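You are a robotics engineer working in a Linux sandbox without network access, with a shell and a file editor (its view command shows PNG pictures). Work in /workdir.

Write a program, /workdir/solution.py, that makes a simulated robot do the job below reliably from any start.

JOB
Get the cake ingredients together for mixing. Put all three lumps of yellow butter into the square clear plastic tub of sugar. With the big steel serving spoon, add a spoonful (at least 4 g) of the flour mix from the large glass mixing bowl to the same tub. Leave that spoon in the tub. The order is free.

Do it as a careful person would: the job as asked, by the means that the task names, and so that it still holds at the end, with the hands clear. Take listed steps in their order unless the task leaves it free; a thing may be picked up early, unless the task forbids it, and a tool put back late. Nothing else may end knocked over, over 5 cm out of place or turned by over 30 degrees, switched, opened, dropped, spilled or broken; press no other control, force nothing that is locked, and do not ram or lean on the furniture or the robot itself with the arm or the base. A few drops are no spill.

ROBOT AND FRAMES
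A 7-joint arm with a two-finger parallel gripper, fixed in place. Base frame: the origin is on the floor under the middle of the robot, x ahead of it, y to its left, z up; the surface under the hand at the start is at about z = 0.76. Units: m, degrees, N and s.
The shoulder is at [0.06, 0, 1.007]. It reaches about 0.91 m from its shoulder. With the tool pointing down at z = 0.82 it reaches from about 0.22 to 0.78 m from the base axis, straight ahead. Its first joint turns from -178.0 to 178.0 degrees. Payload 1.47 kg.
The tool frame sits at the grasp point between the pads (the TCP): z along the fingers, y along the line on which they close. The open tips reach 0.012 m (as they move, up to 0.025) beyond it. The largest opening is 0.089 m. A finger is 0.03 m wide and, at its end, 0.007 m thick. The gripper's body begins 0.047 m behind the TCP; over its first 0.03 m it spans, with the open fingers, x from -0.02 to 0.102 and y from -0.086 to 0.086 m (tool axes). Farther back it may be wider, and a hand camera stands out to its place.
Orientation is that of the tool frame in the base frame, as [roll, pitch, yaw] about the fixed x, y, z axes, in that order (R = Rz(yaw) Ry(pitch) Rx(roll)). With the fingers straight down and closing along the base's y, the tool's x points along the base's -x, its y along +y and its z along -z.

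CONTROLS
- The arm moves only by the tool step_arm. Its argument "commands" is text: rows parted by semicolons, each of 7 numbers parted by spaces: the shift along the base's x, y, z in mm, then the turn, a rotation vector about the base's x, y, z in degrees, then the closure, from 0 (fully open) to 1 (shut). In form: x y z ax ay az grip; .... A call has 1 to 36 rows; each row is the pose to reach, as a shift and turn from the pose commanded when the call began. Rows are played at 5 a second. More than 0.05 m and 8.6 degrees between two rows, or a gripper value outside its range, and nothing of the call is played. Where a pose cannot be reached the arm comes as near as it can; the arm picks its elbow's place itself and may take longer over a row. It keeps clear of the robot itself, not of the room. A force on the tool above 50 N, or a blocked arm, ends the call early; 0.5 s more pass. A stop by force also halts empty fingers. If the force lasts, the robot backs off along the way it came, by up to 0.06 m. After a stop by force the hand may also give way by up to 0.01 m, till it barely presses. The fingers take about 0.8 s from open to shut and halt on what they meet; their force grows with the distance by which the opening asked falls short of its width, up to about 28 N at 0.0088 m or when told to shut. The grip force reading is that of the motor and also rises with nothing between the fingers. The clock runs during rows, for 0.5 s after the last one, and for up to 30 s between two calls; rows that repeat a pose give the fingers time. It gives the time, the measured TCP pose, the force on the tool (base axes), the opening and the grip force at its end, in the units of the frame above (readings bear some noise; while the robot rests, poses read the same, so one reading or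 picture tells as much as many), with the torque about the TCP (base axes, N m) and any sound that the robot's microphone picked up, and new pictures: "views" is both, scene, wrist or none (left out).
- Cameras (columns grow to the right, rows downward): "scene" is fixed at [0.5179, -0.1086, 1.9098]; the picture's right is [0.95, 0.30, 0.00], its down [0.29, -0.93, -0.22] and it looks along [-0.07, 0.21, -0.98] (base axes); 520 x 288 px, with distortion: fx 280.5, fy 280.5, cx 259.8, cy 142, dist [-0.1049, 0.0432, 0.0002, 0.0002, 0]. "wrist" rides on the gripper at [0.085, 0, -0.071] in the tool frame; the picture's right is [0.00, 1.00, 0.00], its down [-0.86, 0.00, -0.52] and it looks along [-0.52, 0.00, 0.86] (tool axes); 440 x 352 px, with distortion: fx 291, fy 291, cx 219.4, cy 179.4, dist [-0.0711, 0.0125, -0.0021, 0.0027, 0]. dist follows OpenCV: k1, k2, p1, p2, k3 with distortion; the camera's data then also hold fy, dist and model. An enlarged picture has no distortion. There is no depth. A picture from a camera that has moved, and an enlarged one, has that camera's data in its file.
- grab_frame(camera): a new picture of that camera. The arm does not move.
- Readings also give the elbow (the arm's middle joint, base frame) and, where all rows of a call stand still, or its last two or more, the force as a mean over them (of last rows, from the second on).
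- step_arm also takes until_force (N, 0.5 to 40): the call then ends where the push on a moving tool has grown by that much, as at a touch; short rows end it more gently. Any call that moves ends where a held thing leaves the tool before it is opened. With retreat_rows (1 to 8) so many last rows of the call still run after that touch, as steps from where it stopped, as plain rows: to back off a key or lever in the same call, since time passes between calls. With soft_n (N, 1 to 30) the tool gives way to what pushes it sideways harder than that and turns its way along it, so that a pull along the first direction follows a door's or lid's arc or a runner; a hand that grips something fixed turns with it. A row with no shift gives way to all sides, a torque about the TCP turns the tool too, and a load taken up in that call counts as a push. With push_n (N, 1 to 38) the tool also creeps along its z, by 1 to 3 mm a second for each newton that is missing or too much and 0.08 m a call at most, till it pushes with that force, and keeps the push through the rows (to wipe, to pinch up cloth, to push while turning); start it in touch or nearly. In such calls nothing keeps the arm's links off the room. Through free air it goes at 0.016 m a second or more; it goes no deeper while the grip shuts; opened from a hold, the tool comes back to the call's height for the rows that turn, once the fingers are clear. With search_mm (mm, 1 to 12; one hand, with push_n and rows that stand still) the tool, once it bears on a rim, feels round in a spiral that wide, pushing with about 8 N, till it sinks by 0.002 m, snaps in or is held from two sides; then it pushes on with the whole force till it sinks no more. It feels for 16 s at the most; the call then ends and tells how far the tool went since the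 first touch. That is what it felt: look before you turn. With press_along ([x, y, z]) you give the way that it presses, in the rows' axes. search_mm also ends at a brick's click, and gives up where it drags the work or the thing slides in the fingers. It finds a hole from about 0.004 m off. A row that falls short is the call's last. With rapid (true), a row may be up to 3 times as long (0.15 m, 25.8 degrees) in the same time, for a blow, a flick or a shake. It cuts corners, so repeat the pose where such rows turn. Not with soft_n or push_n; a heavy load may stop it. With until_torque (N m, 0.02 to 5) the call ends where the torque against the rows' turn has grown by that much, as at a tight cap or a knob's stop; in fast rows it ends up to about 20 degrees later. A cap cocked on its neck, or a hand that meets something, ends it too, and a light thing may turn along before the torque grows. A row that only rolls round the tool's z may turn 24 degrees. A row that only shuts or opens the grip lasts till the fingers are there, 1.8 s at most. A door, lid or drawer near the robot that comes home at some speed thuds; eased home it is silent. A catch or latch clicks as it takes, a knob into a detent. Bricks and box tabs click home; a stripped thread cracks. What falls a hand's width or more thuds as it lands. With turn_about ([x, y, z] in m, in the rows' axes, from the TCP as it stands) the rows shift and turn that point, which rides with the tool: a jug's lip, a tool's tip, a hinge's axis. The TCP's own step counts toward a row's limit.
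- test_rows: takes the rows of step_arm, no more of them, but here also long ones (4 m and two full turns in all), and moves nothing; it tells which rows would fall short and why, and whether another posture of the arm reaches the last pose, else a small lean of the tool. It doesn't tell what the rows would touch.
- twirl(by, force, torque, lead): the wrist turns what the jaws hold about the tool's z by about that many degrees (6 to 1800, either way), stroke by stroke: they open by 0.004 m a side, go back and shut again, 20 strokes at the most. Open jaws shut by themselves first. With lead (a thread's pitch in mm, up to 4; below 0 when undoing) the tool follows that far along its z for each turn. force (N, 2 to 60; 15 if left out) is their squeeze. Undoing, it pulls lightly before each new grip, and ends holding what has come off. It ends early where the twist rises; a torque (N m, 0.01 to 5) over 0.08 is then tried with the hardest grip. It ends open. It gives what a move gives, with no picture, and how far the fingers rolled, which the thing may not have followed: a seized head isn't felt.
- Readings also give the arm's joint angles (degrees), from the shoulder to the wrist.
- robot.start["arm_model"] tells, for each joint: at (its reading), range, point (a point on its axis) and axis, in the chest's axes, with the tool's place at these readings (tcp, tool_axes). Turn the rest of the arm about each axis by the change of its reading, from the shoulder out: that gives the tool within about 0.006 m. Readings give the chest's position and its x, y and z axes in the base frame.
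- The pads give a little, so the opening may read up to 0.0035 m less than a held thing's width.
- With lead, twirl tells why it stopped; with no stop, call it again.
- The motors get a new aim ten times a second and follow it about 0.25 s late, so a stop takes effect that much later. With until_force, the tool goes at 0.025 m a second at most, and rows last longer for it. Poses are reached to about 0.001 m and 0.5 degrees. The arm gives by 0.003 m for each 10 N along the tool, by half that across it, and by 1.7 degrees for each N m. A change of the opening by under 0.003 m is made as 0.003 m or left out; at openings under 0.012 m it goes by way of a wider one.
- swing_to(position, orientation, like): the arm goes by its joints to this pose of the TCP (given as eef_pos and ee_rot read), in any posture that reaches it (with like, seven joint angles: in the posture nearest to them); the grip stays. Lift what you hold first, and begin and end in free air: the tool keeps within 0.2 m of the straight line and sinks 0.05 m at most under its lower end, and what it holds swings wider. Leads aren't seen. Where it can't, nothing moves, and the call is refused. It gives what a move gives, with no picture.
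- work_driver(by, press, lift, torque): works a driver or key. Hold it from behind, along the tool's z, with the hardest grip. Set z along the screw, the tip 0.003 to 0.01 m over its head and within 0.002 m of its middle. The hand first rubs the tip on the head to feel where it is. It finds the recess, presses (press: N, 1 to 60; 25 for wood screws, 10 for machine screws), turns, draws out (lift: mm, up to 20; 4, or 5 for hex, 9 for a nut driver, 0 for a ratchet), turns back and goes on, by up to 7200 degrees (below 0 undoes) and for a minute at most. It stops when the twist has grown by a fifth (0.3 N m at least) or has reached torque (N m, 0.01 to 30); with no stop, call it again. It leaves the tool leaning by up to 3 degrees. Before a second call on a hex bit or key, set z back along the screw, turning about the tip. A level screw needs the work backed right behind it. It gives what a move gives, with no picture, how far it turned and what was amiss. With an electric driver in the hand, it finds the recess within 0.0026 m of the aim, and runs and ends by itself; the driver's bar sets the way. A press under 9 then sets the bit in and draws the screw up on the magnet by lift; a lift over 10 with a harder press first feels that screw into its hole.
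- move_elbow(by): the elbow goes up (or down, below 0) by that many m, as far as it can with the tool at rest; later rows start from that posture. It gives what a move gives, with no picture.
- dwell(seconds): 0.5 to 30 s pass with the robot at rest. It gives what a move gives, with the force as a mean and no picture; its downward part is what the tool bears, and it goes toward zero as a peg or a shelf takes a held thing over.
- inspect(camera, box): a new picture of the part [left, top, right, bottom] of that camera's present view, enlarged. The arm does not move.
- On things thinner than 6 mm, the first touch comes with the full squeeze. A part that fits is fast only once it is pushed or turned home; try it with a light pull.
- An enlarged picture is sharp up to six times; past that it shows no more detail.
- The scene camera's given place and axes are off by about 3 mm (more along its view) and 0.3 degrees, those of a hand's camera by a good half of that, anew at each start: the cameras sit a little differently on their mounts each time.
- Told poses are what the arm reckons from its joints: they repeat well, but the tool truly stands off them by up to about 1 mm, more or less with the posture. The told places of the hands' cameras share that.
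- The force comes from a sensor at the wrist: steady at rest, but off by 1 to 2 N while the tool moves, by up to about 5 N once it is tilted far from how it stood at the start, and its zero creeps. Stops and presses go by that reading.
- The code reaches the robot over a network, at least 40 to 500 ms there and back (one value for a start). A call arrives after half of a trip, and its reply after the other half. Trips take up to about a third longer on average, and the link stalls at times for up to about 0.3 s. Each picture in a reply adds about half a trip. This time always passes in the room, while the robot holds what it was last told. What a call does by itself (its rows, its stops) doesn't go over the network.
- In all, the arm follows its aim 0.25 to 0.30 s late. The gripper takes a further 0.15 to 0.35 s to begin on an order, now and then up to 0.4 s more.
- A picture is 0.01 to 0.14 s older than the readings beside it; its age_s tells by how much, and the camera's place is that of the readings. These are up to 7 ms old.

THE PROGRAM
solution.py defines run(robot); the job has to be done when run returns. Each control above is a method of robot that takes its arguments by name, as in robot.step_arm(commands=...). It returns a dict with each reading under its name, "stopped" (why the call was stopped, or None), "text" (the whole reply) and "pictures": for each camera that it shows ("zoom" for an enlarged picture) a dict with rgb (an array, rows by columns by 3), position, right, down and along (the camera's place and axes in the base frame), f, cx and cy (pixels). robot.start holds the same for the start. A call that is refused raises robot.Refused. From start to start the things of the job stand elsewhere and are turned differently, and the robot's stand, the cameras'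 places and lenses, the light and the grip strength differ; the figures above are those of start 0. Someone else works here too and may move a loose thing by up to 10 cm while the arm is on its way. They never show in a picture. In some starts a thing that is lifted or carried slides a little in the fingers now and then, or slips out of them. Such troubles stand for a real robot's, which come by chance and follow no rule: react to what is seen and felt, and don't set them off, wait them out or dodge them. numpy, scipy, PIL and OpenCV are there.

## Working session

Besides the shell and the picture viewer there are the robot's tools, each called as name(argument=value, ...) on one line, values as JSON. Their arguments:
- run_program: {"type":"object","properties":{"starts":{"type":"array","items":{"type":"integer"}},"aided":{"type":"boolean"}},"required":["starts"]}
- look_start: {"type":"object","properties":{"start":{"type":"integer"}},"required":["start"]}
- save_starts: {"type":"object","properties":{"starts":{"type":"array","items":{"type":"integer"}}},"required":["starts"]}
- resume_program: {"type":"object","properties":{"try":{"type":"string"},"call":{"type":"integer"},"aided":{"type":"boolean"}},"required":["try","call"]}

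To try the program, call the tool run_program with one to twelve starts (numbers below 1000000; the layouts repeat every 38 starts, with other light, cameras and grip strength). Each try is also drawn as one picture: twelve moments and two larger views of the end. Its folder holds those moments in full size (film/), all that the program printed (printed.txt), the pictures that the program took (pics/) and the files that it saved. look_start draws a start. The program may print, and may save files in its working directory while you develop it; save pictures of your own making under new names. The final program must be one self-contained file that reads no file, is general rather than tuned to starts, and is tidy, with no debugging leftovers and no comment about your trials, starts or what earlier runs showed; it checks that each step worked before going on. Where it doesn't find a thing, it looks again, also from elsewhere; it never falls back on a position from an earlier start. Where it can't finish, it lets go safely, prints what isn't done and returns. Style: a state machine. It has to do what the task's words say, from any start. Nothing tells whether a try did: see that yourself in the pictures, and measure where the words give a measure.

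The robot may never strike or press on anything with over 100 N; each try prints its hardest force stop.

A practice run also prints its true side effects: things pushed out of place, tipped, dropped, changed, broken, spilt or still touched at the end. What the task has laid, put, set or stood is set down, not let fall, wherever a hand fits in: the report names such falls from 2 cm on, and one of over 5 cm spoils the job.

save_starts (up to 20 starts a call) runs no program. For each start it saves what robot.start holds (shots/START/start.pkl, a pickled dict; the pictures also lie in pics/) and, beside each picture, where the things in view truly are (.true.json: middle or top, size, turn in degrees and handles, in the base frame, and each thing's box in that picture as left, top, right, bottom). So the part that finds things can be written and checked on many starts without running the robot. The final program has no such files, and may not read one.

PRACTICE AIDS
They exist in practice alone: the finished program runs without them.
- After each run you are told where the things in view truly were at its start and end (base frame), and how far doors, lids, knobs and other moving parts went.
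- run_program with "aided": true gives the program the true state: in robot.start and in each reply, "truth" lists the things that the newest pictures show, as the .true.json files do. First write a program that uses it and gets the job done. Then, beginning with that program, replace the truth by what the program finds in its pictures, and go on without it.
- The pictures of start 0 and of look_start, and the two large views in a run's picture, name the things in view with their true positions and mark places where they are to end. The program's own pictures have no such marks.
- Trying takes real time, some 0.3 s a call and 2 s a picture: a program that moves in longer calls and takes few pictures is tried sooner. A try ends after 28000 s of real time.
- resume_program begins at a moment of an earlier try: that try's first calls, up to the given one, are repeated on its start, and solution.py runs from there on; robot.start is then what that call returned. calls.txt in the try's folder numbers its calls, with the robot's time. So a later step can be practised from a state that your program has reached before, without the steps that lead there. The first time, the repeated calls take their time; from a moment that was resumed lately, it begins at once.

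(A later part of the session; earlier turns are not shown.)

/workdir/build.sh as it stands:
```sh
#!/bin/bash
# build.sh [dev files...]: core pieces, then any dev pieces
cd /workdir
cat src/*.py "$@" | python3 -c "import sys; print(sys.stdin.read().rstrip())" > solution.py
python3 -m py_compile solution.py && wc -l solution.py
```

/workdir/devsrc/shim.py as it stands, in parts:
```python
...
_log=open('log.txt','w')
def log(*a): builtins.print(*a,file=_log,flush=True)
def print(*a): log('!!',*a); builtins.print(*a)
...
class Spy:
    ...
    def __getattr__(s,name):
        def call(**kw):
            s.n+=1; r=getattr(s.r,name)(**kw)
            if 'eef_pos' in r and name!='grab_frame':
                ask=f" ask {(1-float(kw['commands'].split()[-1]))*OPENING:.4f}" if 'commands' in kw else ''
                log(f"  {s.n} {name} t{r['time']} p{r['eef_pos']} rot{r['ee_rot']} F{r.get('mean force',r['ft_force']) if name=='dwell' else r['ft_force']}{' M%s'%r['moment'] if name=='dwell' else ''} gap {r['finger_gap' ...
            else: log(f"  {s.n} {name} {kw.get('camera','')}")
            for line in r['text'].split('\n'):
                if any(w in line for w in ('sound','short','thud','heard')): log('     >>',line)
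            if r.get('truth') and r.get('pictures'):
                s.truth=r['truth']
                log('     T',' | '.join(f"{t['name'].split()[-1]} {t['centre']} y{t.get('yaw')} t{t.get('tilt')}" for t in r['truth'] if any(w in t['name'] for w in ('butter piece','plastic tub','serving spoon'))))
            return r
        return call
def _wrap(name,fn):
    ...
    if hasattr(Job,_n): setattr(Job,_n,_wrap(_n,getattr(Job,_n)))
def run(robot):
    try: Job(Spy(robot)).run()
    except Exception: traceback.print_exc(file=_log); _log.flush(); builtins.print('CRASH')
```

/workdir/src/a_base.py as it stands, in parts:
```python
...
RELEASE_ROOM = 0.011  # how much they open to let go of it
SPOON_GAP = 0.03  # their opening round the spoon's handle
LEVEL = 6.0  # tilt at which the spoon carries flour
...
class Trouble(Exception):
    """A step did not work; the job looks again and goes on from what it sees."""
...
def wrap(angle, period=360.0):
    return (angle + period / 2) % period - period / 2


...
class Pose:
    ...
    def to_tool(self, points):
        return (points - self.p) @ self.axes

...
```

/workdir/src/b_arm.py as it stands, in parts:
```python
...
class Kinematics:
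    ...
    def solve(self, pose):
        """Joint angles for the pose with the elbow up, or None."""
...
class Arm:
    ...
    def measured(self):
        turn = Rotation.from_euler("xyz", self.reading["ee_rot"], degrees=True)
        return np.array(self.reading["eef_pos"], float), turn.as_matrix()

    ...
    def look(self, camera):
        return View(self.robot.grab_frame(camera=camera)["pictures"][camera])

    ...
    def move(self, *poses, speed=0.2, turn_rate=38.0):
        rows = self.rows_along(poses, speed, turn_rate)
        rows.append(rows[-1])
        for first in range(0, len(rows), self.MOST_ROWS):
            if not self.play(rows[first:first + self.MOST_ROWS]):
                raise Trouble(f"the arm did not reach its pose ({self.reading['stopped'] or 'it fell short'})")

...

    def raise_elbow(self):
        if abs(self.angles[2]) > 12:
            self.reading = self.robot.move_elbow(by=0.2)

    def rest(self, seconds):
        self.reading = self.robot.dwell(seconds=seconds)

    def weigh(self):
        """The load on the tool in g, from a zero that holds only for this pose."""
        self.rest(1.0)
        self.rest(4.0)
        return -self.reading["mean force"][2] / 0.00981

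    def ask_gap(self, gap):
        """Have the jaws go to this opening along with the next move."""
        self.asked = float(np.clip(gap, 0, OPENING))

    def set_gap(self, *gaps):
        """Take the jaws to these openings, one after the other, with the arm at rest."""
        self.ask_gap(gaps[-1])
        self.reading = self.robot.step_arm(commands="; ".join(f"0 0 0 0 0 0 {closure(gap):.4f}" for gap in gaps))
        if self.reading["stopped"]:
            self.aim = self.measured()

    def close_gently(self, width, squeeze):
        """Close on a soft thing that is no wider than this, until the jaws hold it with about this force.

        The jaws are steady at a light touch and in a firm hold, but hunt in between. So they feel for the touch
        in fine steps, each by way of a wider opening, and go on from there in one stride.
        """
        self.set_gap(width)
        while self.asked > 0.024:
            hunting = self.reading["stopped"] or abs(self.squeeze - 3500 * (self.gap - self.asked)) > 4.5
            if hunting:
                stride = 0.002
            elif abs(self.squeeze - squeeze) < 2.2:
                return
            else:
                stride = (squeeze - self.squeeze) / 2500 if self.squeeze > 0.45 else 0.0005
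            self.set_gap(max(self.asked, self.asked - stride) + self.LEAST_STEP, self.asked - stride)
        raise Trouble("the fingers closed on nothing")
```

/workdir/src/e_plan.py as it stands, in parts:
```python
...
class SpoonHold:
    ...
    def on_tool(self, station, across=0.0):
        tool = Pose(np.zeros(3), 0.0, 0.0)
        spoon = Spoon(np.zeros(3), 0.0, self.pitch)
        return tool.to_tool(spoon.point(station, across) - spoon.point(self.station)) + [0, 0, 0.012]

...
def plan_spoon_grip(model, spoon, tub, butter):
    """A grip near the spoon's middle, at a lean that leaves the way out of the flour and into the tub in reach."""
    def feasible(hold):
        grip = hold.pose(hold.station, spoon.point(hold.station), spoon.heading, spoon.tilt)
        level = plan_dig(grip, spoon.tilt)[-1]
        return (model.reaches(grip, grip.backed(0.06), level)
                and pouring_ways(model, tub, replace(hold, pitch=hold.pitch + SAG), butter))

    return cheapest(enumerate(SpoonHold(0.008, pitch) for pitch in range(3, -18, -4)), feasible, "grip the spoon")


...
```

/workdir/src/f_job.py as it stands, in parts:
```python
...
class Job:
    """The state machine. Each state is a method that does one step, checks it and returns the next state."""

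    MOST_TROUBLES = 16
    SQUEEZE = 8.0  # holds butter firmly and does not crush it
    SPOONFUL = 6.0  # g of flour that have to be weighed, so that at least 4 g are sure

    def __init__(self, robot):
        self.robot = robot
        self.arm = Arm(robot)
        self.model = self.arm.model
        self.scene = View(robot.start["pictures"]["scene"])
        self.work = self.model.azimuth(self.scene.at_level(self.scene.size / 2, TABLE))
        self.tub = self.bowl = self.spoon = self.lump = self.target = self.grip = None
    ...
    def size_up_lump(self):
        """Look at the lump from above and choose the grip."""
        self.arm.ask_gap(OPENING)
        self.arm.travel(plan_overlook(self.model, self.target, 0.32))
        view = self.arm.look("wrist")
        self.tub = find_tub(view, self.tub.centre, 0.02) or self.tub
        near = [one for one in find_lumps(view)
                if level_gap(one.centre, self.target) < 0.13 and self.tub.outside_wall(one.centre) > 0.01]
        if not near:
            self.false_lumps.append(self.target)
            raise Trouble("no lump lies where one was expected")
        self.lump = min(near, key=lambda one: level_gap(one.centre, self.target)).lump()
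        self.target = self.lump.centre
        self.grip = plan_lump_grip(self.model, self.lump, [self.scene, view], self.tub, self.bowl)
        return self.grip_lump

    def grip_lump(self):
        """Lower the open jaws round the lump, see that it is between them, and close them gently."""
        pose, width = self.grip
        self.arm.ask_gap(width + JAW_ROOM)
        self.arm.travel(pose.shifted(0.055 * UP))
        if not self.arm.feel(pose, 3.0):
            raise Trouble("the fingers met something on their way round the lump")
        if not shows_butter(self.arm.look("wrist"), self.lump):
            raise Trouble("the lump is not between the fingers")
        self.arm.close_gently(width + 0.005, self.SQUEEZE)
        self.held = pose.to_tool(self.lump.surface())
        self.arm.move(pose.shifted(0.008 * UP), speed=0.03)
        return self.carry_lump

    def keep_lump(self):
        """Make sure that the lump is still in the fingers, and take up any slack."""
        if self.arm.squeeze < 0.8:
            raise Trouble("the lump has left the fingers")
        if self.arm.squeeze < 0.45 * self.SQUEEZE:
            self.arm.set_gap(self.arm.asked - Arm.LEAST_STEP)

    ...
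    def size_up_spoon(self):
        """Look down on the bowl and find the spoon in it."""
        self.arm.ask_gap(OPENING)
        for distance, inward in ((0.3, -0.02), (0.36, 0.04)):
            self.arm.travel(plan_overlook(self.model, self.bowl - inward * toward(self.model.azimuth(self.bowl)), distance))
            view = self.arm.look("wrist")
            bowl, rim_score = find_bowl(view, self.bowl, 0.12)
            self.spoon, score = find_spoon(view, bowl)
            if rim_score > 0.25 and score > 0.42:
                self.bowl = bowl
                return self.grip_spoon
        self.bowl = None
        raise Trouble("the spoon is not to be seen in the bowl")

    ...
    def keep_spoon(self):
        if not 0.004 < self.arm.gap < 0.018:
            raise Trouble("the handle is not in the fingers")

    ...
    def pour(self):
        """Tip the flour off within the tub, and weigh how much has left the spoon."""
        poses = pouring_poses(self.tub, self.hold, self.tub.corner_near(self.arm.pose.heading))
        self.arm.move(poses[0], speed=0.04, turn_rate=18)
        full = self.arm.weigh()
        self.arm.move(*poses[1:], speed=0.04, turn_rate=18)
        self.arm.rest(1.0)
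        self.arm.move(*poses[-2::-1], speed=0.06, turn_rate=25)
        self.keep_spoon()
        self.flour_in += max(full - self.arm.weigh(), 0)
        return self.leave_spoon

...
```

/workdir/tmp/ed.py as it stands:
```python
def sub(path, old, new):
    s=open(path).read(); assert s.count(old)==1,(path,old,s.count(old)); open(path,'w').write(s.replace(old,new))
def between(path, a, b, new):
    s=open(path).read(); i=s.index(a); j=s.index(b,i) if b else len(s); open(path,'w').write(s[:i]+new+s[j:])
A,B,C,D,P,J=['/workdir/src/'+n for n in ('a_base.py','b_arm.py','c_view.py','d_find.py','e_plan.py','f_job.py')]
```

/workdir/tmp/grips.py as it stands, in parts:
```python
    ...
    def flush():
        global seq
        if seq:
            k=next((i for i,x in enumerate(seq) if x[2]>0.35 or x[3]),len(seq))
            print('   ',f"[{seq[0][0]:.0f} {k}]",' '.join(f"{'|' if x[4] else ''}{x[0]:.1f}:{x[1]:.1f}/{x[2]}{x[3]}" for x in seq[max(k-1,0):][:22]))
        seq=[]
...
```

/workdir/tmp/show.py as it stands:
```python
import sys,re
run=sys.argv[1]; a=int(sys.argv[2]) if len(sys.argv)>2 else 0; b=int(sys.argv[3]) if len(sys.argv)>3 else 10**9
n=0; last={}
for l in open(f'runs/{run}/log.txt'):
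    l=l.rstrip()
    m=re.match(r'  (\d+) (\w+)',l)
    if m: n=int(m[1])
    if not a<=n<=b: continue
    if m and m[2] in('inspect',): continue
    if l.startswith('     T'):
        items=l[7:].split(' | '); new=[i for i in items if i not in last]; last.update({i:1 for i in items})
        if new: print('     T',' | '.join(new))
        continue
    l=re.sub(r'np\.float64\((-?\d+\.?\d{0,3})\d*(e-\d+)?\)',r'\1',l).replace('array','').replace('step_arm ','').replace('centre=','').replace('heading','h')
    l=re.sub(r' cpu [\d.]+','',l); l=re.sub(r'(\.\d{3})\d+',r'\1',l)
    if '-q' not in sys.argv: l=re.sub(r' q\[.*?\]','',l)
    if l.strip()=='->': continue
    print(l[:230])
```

View /workdir/tmp/a.png

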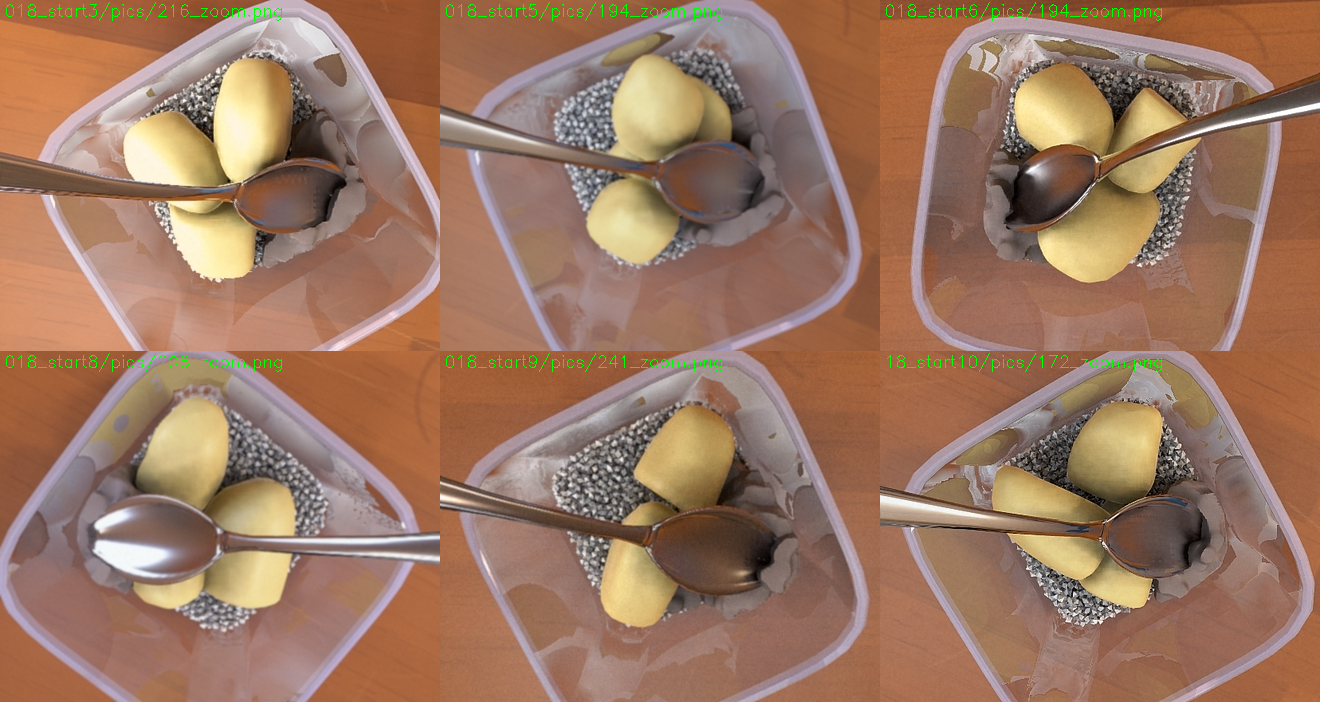

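View /workdir/tmp/b.png

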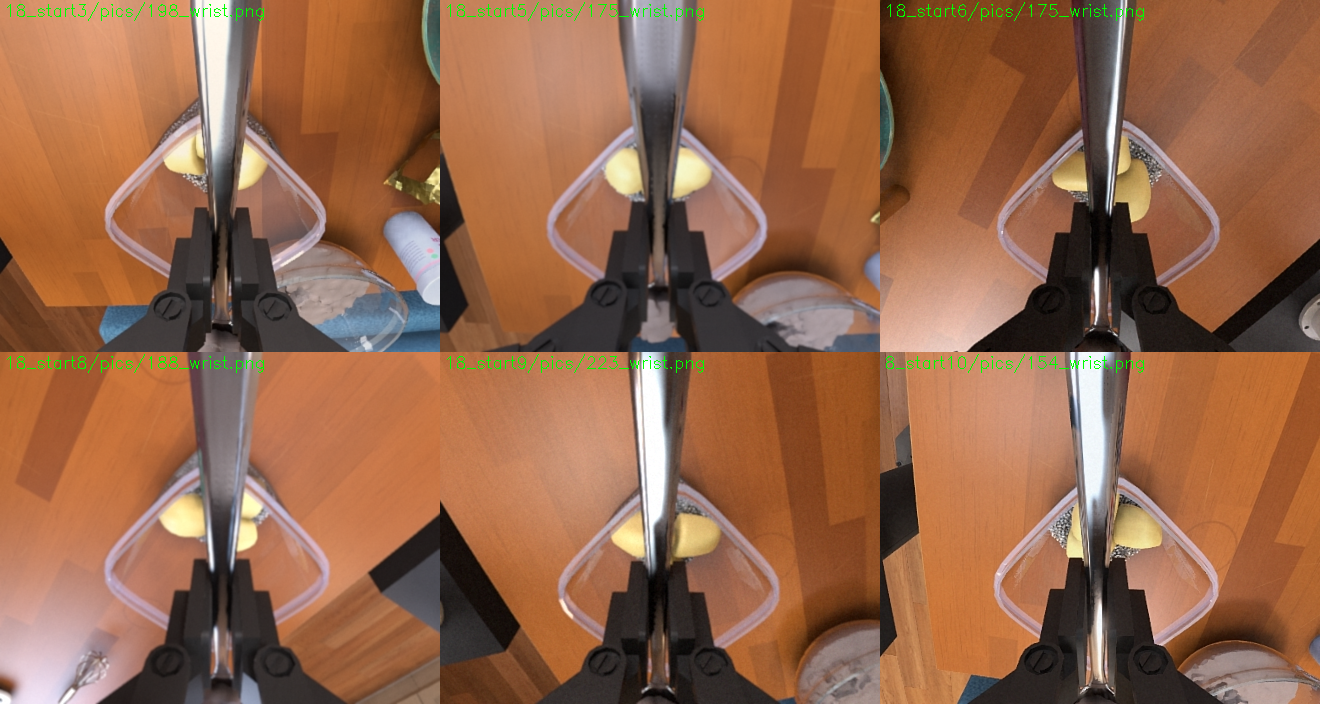

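```bash
cd /workdir; for s in 3 5 6 8 9 10; do echo == $s; python3 tmp/show.py 018_start$s | awk '/STATE grip_spoon/{p=1} p' | grep -E "SpoonHold|spoon \[|STATE leave|stopped|ask 0.030" | sed -E 's/piece \[[^|]*\|//g' | cut -c1-170; done; cat runs/018_start5/printed.txt
```

```text
== 3
  156 t343.9 p[0.679, -0.110, 0.896] rot[-179.9, -30.4, 6.4] F[1.0, 1.0, 0.9] gap 0.030 sq 0.0 ask 0.030
  157 t347.0 p[0.704, -0.107, 0.853] rot[-179.9, -30.4, 6.4] F[1.1, 1.4, 0.9] gap 0.030 sq 0.0 ask 0.030
     T spoon [0.702, -0.109, 0.833] y-173.0 t34
   -> SpoonHold(station=0.008, pitch=3)
     T spoon [0.721, -0.106, 0.879] y-173.0 t5
   -> SpoonHold(station=0.008, pitch=7.0)
     T spoon [0.562, 0.129, 0.966] y-95.0 t6
   -> (Tub(([0.557, 0.097, 0.902]), yaw=39.752), SpoonHold(station=0.008, pitch=7.0))
STATE leave_spoon
  173 t396.5 p[0.558, 0.112, 0.897] rot[-179.7, -44.7, 84.6] F[-0.4, 2.2, -0.2] gap 0.008 sq 25.0 ask 0.000 stopped in row 9: the force on the tool changed by as much as 
  175 t399.8 p[0.558, 0.116, 0.894] rot[179.7, -40.1, 85.0] F[-0.7, 0.3, 0.2] gap 0.030 sq 0.2 ask 0.030
  176 t403.9 p[0.555, 0.078, 1.040] rot[179.7, -40.1, 85.1] F[0.0, 1.4, 0.0] gap 0.030 sq 0.0 ask 0.030
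     T  tub [0.555, 0.088, 0.831] y42.0 t0 |   spoon [0.555, 0.121, 0.871] y-92.0 t46
== 5
  138 t277.2 p[0.722, -0.011, 0.890] rot[-180.0, -38.0, 5.8] F[-0.1, 0.1, -0.2] gap 0.029 sq 0.0 ask 0.030
  139 t280.1 p[0.755, -0.008, 0.851] rot[-180.0, -38.0, 5.8] F[-0.3, -0.3, -0.4] gap 0.029 sq 0.0 ask 0.030
     T  spoon [0.752, -0.01, 0.833] y-174.0 t33
   -> SpoonHold(station=0.008, pitch=-5)
     T spoon [0.771, -0.007, 0.865] y-174.0 t23
   -> SpoonHold(station=0.008, pitch=-1.0)
     T spoon [0.532, 0.231, 0.954] y-89.0 t25
   -> (Tub(([0.531, 0.204, 0.902]), yaw=-44.072), SpoonHold(station=0.008, pitch=-1.0))
STATE leave_spoon
  155 t325.2 p[0.530, 0.213, 0.947] rot[179.8, -55.0, 91.0] F[-0.1, -0.1, -0.5] gap 0.009 sq 28.4 ask 0.000 stopped in row 3: the force on the tool changed by as much as 
  157 t329.2 p[0.530, 0.241, 0.926] rot[179.9, -37.0, 91.0] F[-0.2, 0.0, 0.2] gap 0.029 sq 0.0 ask 0.030
  158 t333.1 p[0.530, 0.205, 1.074] rot[179.9, -37.0, 91.0] F[0.0, 0.3, -0.1] gap 0.029 sq 0.2 ask 0.030
     T   spoon [0.531, 0.236, 0.869] y-86.0 t45
== 6
  135 t275.3 p[0.672, -0.262, 0.890] rot[-179.9, -38.5, 5.8] F[0.3, -0.7, -0.3] gap 0.030 sq 0.1 ask 0.030
  136 t278.3 p[0.704, -0.259, 0.850] rot[-179.9, -38.5, 5.8] F[0.0, -0.6, -0.3] gap 0.030 sq 0.1 ask 0.030
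     T  spoon [0.702, -0.26, 0.833] y-174.0 t33
   -> SpoonHold(station=0.008, pitch=-5)
     T spoon [0.723, -0.258, 0.878] y-174.0 t4
   -> SpoonHold(station=0.008, pitch=-1.0)
     T  spoon [0.55, -0.044, 0.967] y123.0 t6
   -> (Tub(([ 0.531, -0.024,  0.902]), yaw=-12.422), SpoonHold(station=0.008, pitch=-1.0))
STATE leave_spoon
  152 t325.0 p[0.536, -0.032, 0.920] rot[-179.9, -55.1, -57.6] F[0.2, -0.6, -0.8] gap 0.008 sq 24.5 ask 0.000 stopped in row 6: the force on the tool changed by as much a
  154 t328.4 p[0.543, -0.044, 0.912] rot[179.8, -44.9, -57.3] F[0.2, -0.4, -0.5] gap 0.029 sq 0.1 ask 0.030
  155 t332.4 p[0.520, -0.008, 1.054] rot[179.9, -44.9, -57.3] F[-0.4, -0.4, -0.5] gap 0.029 sq 0.0 ask 0.030
     T  tub [0.528, -0.02, 0.831] y78.0 t0 |   spoon [0.547, -0.05, 0.873] y116.0 t58
== 8
  150 t286.2 p[0.679, -0.062, 0.896] rot[179.9, -31.0, 6.2] F[-1.1, 0.3, 0.1] gap 0.03 sq 0.1 ask 0.030
  151 t289.1 p[0.705, -0.060, 0.852] rot[179.9, -31.0, 6.2] F[-1.1, 0.5, 0.1] gap 0.03 sq 0.0 ask 0.030
   -> SpoonHold(station=0.008, pitch=3)
     T spoon [0.722, -0.058, 0.879] y-174.0 t4
   -> SpoonHold(station=0.008, pitch=7.0)
     T spoon [0.472, 0.187, 0.966] y126.0 t5
   -> (Tub(([0.456, 0.215, 0.902]), yaw=-10.340), SpoonHold(station=0.008, pitch=7.0))
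STATE leave_spoon
  167 t333.6 p[0.464, 0.201, 0.918] rot[179.7, -45.0, -55.0] F[-2.7, 1.0, 0.2] gap 0.008 sq 27.8 ask 0.000 stopped in row 6: the force on the tool changed by as much as w
  169 t336.4 p[0.468, 0.195, 0.915] rot[-179.4, -38.8, -55.6] F[-2.6, 0.9, 0.5] gap 0.030 sq 0.1 ask 0.030
  170 t340.2 p[0.446, 0.227, 1.061] rot[-179.4, -38.8, -55.6] F[-2.4, 0.7, 0.5] gap 0.030 sq 0.0 ask 0.030
     T  tub [0.452, 0.221, 0.831] y80.0 t0 |   spoon [0.474, 0.186, 0.88] y124.0 t38
== 9
  183 t341.0 p[0.670, -0.26, 0.890] rot[-179.8, -38.5, 5.9] F[-0.6, 0.8, 0.5] gap 0.029 sq 0.2 ask 0.030
  184 t343.9 p[0.702, -0.258, 0.852] rot[-179.7, -38.5, 5.9] F[-0.5, 0.6, 0.9] gap 0.029 sq 0.3 ask 0.030
     T spoon [0.702, -0.259, 0.833] y-174.0 t33
   -> SpoonHold(station=0.008, pitch=-5)
     T spoon [0.722, -0.256, 0.877] y-174.0 t5
   -> SpoonHold(station=0.008, pitch=-1.0)
     T   spoon [0.473, 0.045, 0.966] y-108.0 t5
   -> (Tub(([0.467, 0.009, 0.902]), yaw=26.794), SpoonHold(station=0.008, pitch=-1.0))
STATE leave_spoon
  200 t388.4 p[0.470, 0.02, 0.943] rot[-179.6, -55.0, 71.5] F[-0.4, 0.5, 0.4] gap 0.008 sq 25.5 ask 0.000 stopped in row 4: the force on the tool changed by as much as wa
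  201 t389.8 p[0.471, 0.024, 0.94] rot[179.4, -52.1, 72.4] F[-0.9, 0.9, 0.5] gap 0.008 sq 24.8 ask 0.000 stopped in row 3: the force on the tool changed by as much as was
  202 t391.4 p[0.471, 0.024, 0.94] rot[179.4, -52.1, 72.4] F[-0.9, 1.0, 1.2] gap 0.030 sq 0.0 ask 0.030
  203 t395.2 p[0.456, -0.021, 1.077] rot[-179.8, -52.0, 71.7] F[-0.7, 0.8, 1.1] gap 0.030 sq 0.0 ask 0.030
     T  tub [0.467, 0.007, 0.831] y27.0 t0 |   spoon [0.48, 0.048, 0.881] y-108.0 t36
== 10
  119 t229.2 p[0.723, -0.011, 0.891] rot[-179.9, -38.7, 6.3] F[-0.1, 0.4, 0.0] gap 0.03 sq 0.1 ask 0.030
  120 t232.1 p[0.754, -0.009, 0.852] rot[-179.9, -38.7, 6.2] F[-0.1, 0.4, 0.1] gap 0.03 sq 0.1 ask 0.030
   -> SpoonHold(station=0.008, pitch=-5)
     T spoon [0.772, -0.007, 0.877] y-174.0 t5
   -> SpoonHold(station=0.008, pitch=-1.0)
     T   spoon [0.483, 0.224, 0.966] y-81.0 t6
   -> (Tub(([0.491, 0.195, 0.902]), yaw=-35.195), SpoonHold(station=0.008, pitch=-1.0))
STATE leave_spoon
  137 t280.4 p[0.489, 0.206, 0.897] rot[-179.9, -54.4, 99.7] F[0.4, 0.0, 0.4] gap 0.008 sq 28.6 ask 0.000 stopped in row 3: the force on the tool changed by as much as wa
  138 t281.9 p[0.489, 0.206, 0.897] rot[-179.9, -54.4, 99.7] F[0.5, 0.2, 0.3] gap 0.029 sq 0.0 ask 0.030
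  139 t285.7 p[0.497, 0.158, 1.031] rot[-180.0, -54.4, 99.7] F[0.3, 0.2, 0.1] gap 0.029 sq 0.1 ask 0.030
     T  tub [0.493, 0.192, 0.831] y-126.0 t0 |   spoon [0.487, 0.224, 0.868] y-80.0 t45
carry_lump: the held thing slipped out of the fingers
Not done. Not known to be in the tub: a spoonful of flour.
```

```bash
cd /workdir; python3 - <<'EOF'
import glob,cv2,numpy as np
rows=[]
for k in (-4,-3,-2):
    row=[]
    for s in (3,5,6,8,9,10):
        f=sorted(glob.glob(f'runs/018_start{s}/pics/*_wrist.png'))[k]
        im=cv2.imread(f)[250:352,180:260]
        row.append(cv2.resize(im,None,fx=3,fy=3,interpolation=cv2.INTER_CUBIC))
    rows.append(np.hstack(row))
cv2.imwrite('tmp/a.png',np.vstack(rows))
EOF
```

```text
(no output)
```

View /workdir/tmp/a.png

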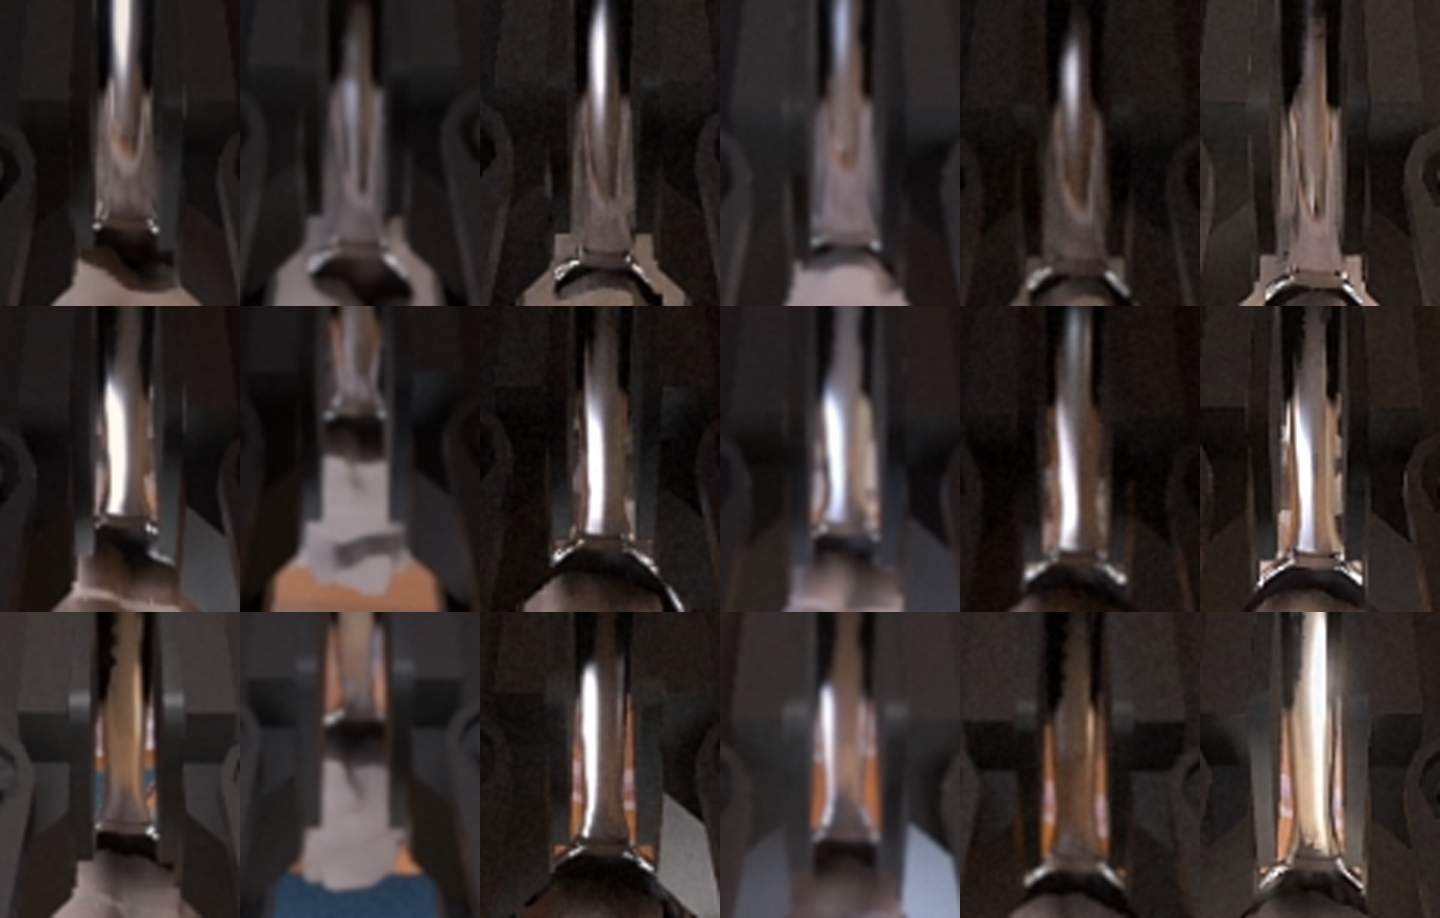

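```bash
cd /workdir; cat > tmp/e1.py <<'EOF'
exec(open('/workdir/tmp/ed.py').read())
between(B,'    def raise_elbow(self):','    def rest(self','''    def raise_elbow(self):
        """In free air, swing the elbow back up if it has drifted to one side; the tool ends where it was."""
        angles = self.model.solve(self.pose)
        if abs(self.angles[2]) > 20 and angles is not None:
            turn = Rotation.from_matrix(self.aim[1]).as_euler("xyz", degrees=True)
            self.reading = self.robot.swing_to(position=self.aim[0].tolist(), orientation=turn.tolist(), like=angles.tolist())
            self.aim = self.measured()

''')
between(B,'    def weigh(self):','    def ask_gap','')
between(B,'    def close_gently',None,'''    def close_gently(self, width):
        """Close on a soft thing that is no wider than this, until the jaws hold it firmly without crushing it.

        The jaws are steady at a light touch and in a firm hold, but hunt in between. So they feel for the touch
        in fine steps, each by way of a wider opening, and go on from there in one stride.
        """
        self.set_gap(width)
        for _ in range(90):
            if self.asked < 0.022:
                break
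            if self.squeeze < TOUCH:
                self.set_gap(self.asked + self.LEAST_STEP, self.asked - 0.0005)
            elif self.squeeze < FIRM:
                self.set_gap(self.asked - max((8.0 - self.squeeze) / BUTTER_STIFFNESS, self.LEAST_STEP))
            elif self.squeeze > CRUSHING:
                self.set_gap(self.asked + self.LEAST_STEP)
            else:
                return
        raise Trouble("the fingers found nothing to hold")


''')
sub(A,'SPOON_GAP = 0.03','TOUCH, FIRM, CRUSHING = 0.45, 4.8, 11.5  # squeezes on butter, in N\nBUTTER_STIFFNESS = 1750.0  # N of squeeze for each m by which the jaws are asked to close\nSPOON_GAP = 0.03')
sub(J,'''    SQUEEZE = 8.0  # holds butter firmly and does not crush it
''','')
sub(J,'self.arm.close_gently(width + 0.005, self.SQUEEZE)','self.arm.close_gently(width + 0.005)')
sub(J,'self.arm.squeeze < 0.45 * self.SQUEEZE','self.arm.squeeze < 0.75 * FIRM')
sub(J,'''self.target, 0.32))
''','''self.target, 0.32))
        self.arm.raise_elbow()
''')
sub(J,''', distance))
            view = self.arm.look("wrist")
''',''', distance))
            self.arm.raise_elbow()
            view = self.arm.look("wrist")
''')
between(J,'        full = self.arm.weigh()','        return self.leave_spoon','''        self.arm.look("wrist")
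        self.arm.move(*poses[1:], speed=0.04, turn_rate=18)
        self.arm.rest(1.0)
        self.arm.look("wrist")
        self.arm.move(*poses[-2::-1], speed=0.06, turn_rate=25)
        self.arm.look("wrist")
        self.keep_spoon()
        self.flour_in += 10
''')
sub(P,'+ [0, 0, 0.012]','+ [0, 0, 0.006]')
sub(P,'range(3, -18, -4)','range(11, -18, -4)')
S='/workdir/devsrc/shim.py'
sub(S,'''            return r
        return call''','''                sp=[t for t in r['truth'] if 'serving spoon' in t['name']]; job=s.job
                if sp and job.hold is not None:
                    ps=job.arm.pose; t=sp[0]
                    log('     H',(1000*ps.to_tool(np.array(t['centre']))).round(1),'pitch %.0f'%(t['tilt']-ps.lean),'yaw %.0f'%wrap(t['yaw']+180-ps.heading),'tilt',t['tilt'],'| believed',(1000*job.hold.on_tool(0.0)).round(1),job.hold)
            return r
        return call''')
between(S,'def run(robot):',None,'''SETUP=lambda job:None
def run(robot):
    try:
        spy=Spy(robot); spy.job=Job(spy); SETUP(spy.job); spy.job.run()
    except Exception: traceback.print_exc(file=_log); _log.flush(); builtins.print('CRASH')
''')
open('/workdir/devsrc/spoon_only.py','w').write('''
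def SETUP(job): job.lumps_in=3
''')
EOF
python3 tmp/e1.py && ./build.sh devsrc/shim.py devsrc/spoon_only.py
```

```text
1360 solution.py
```

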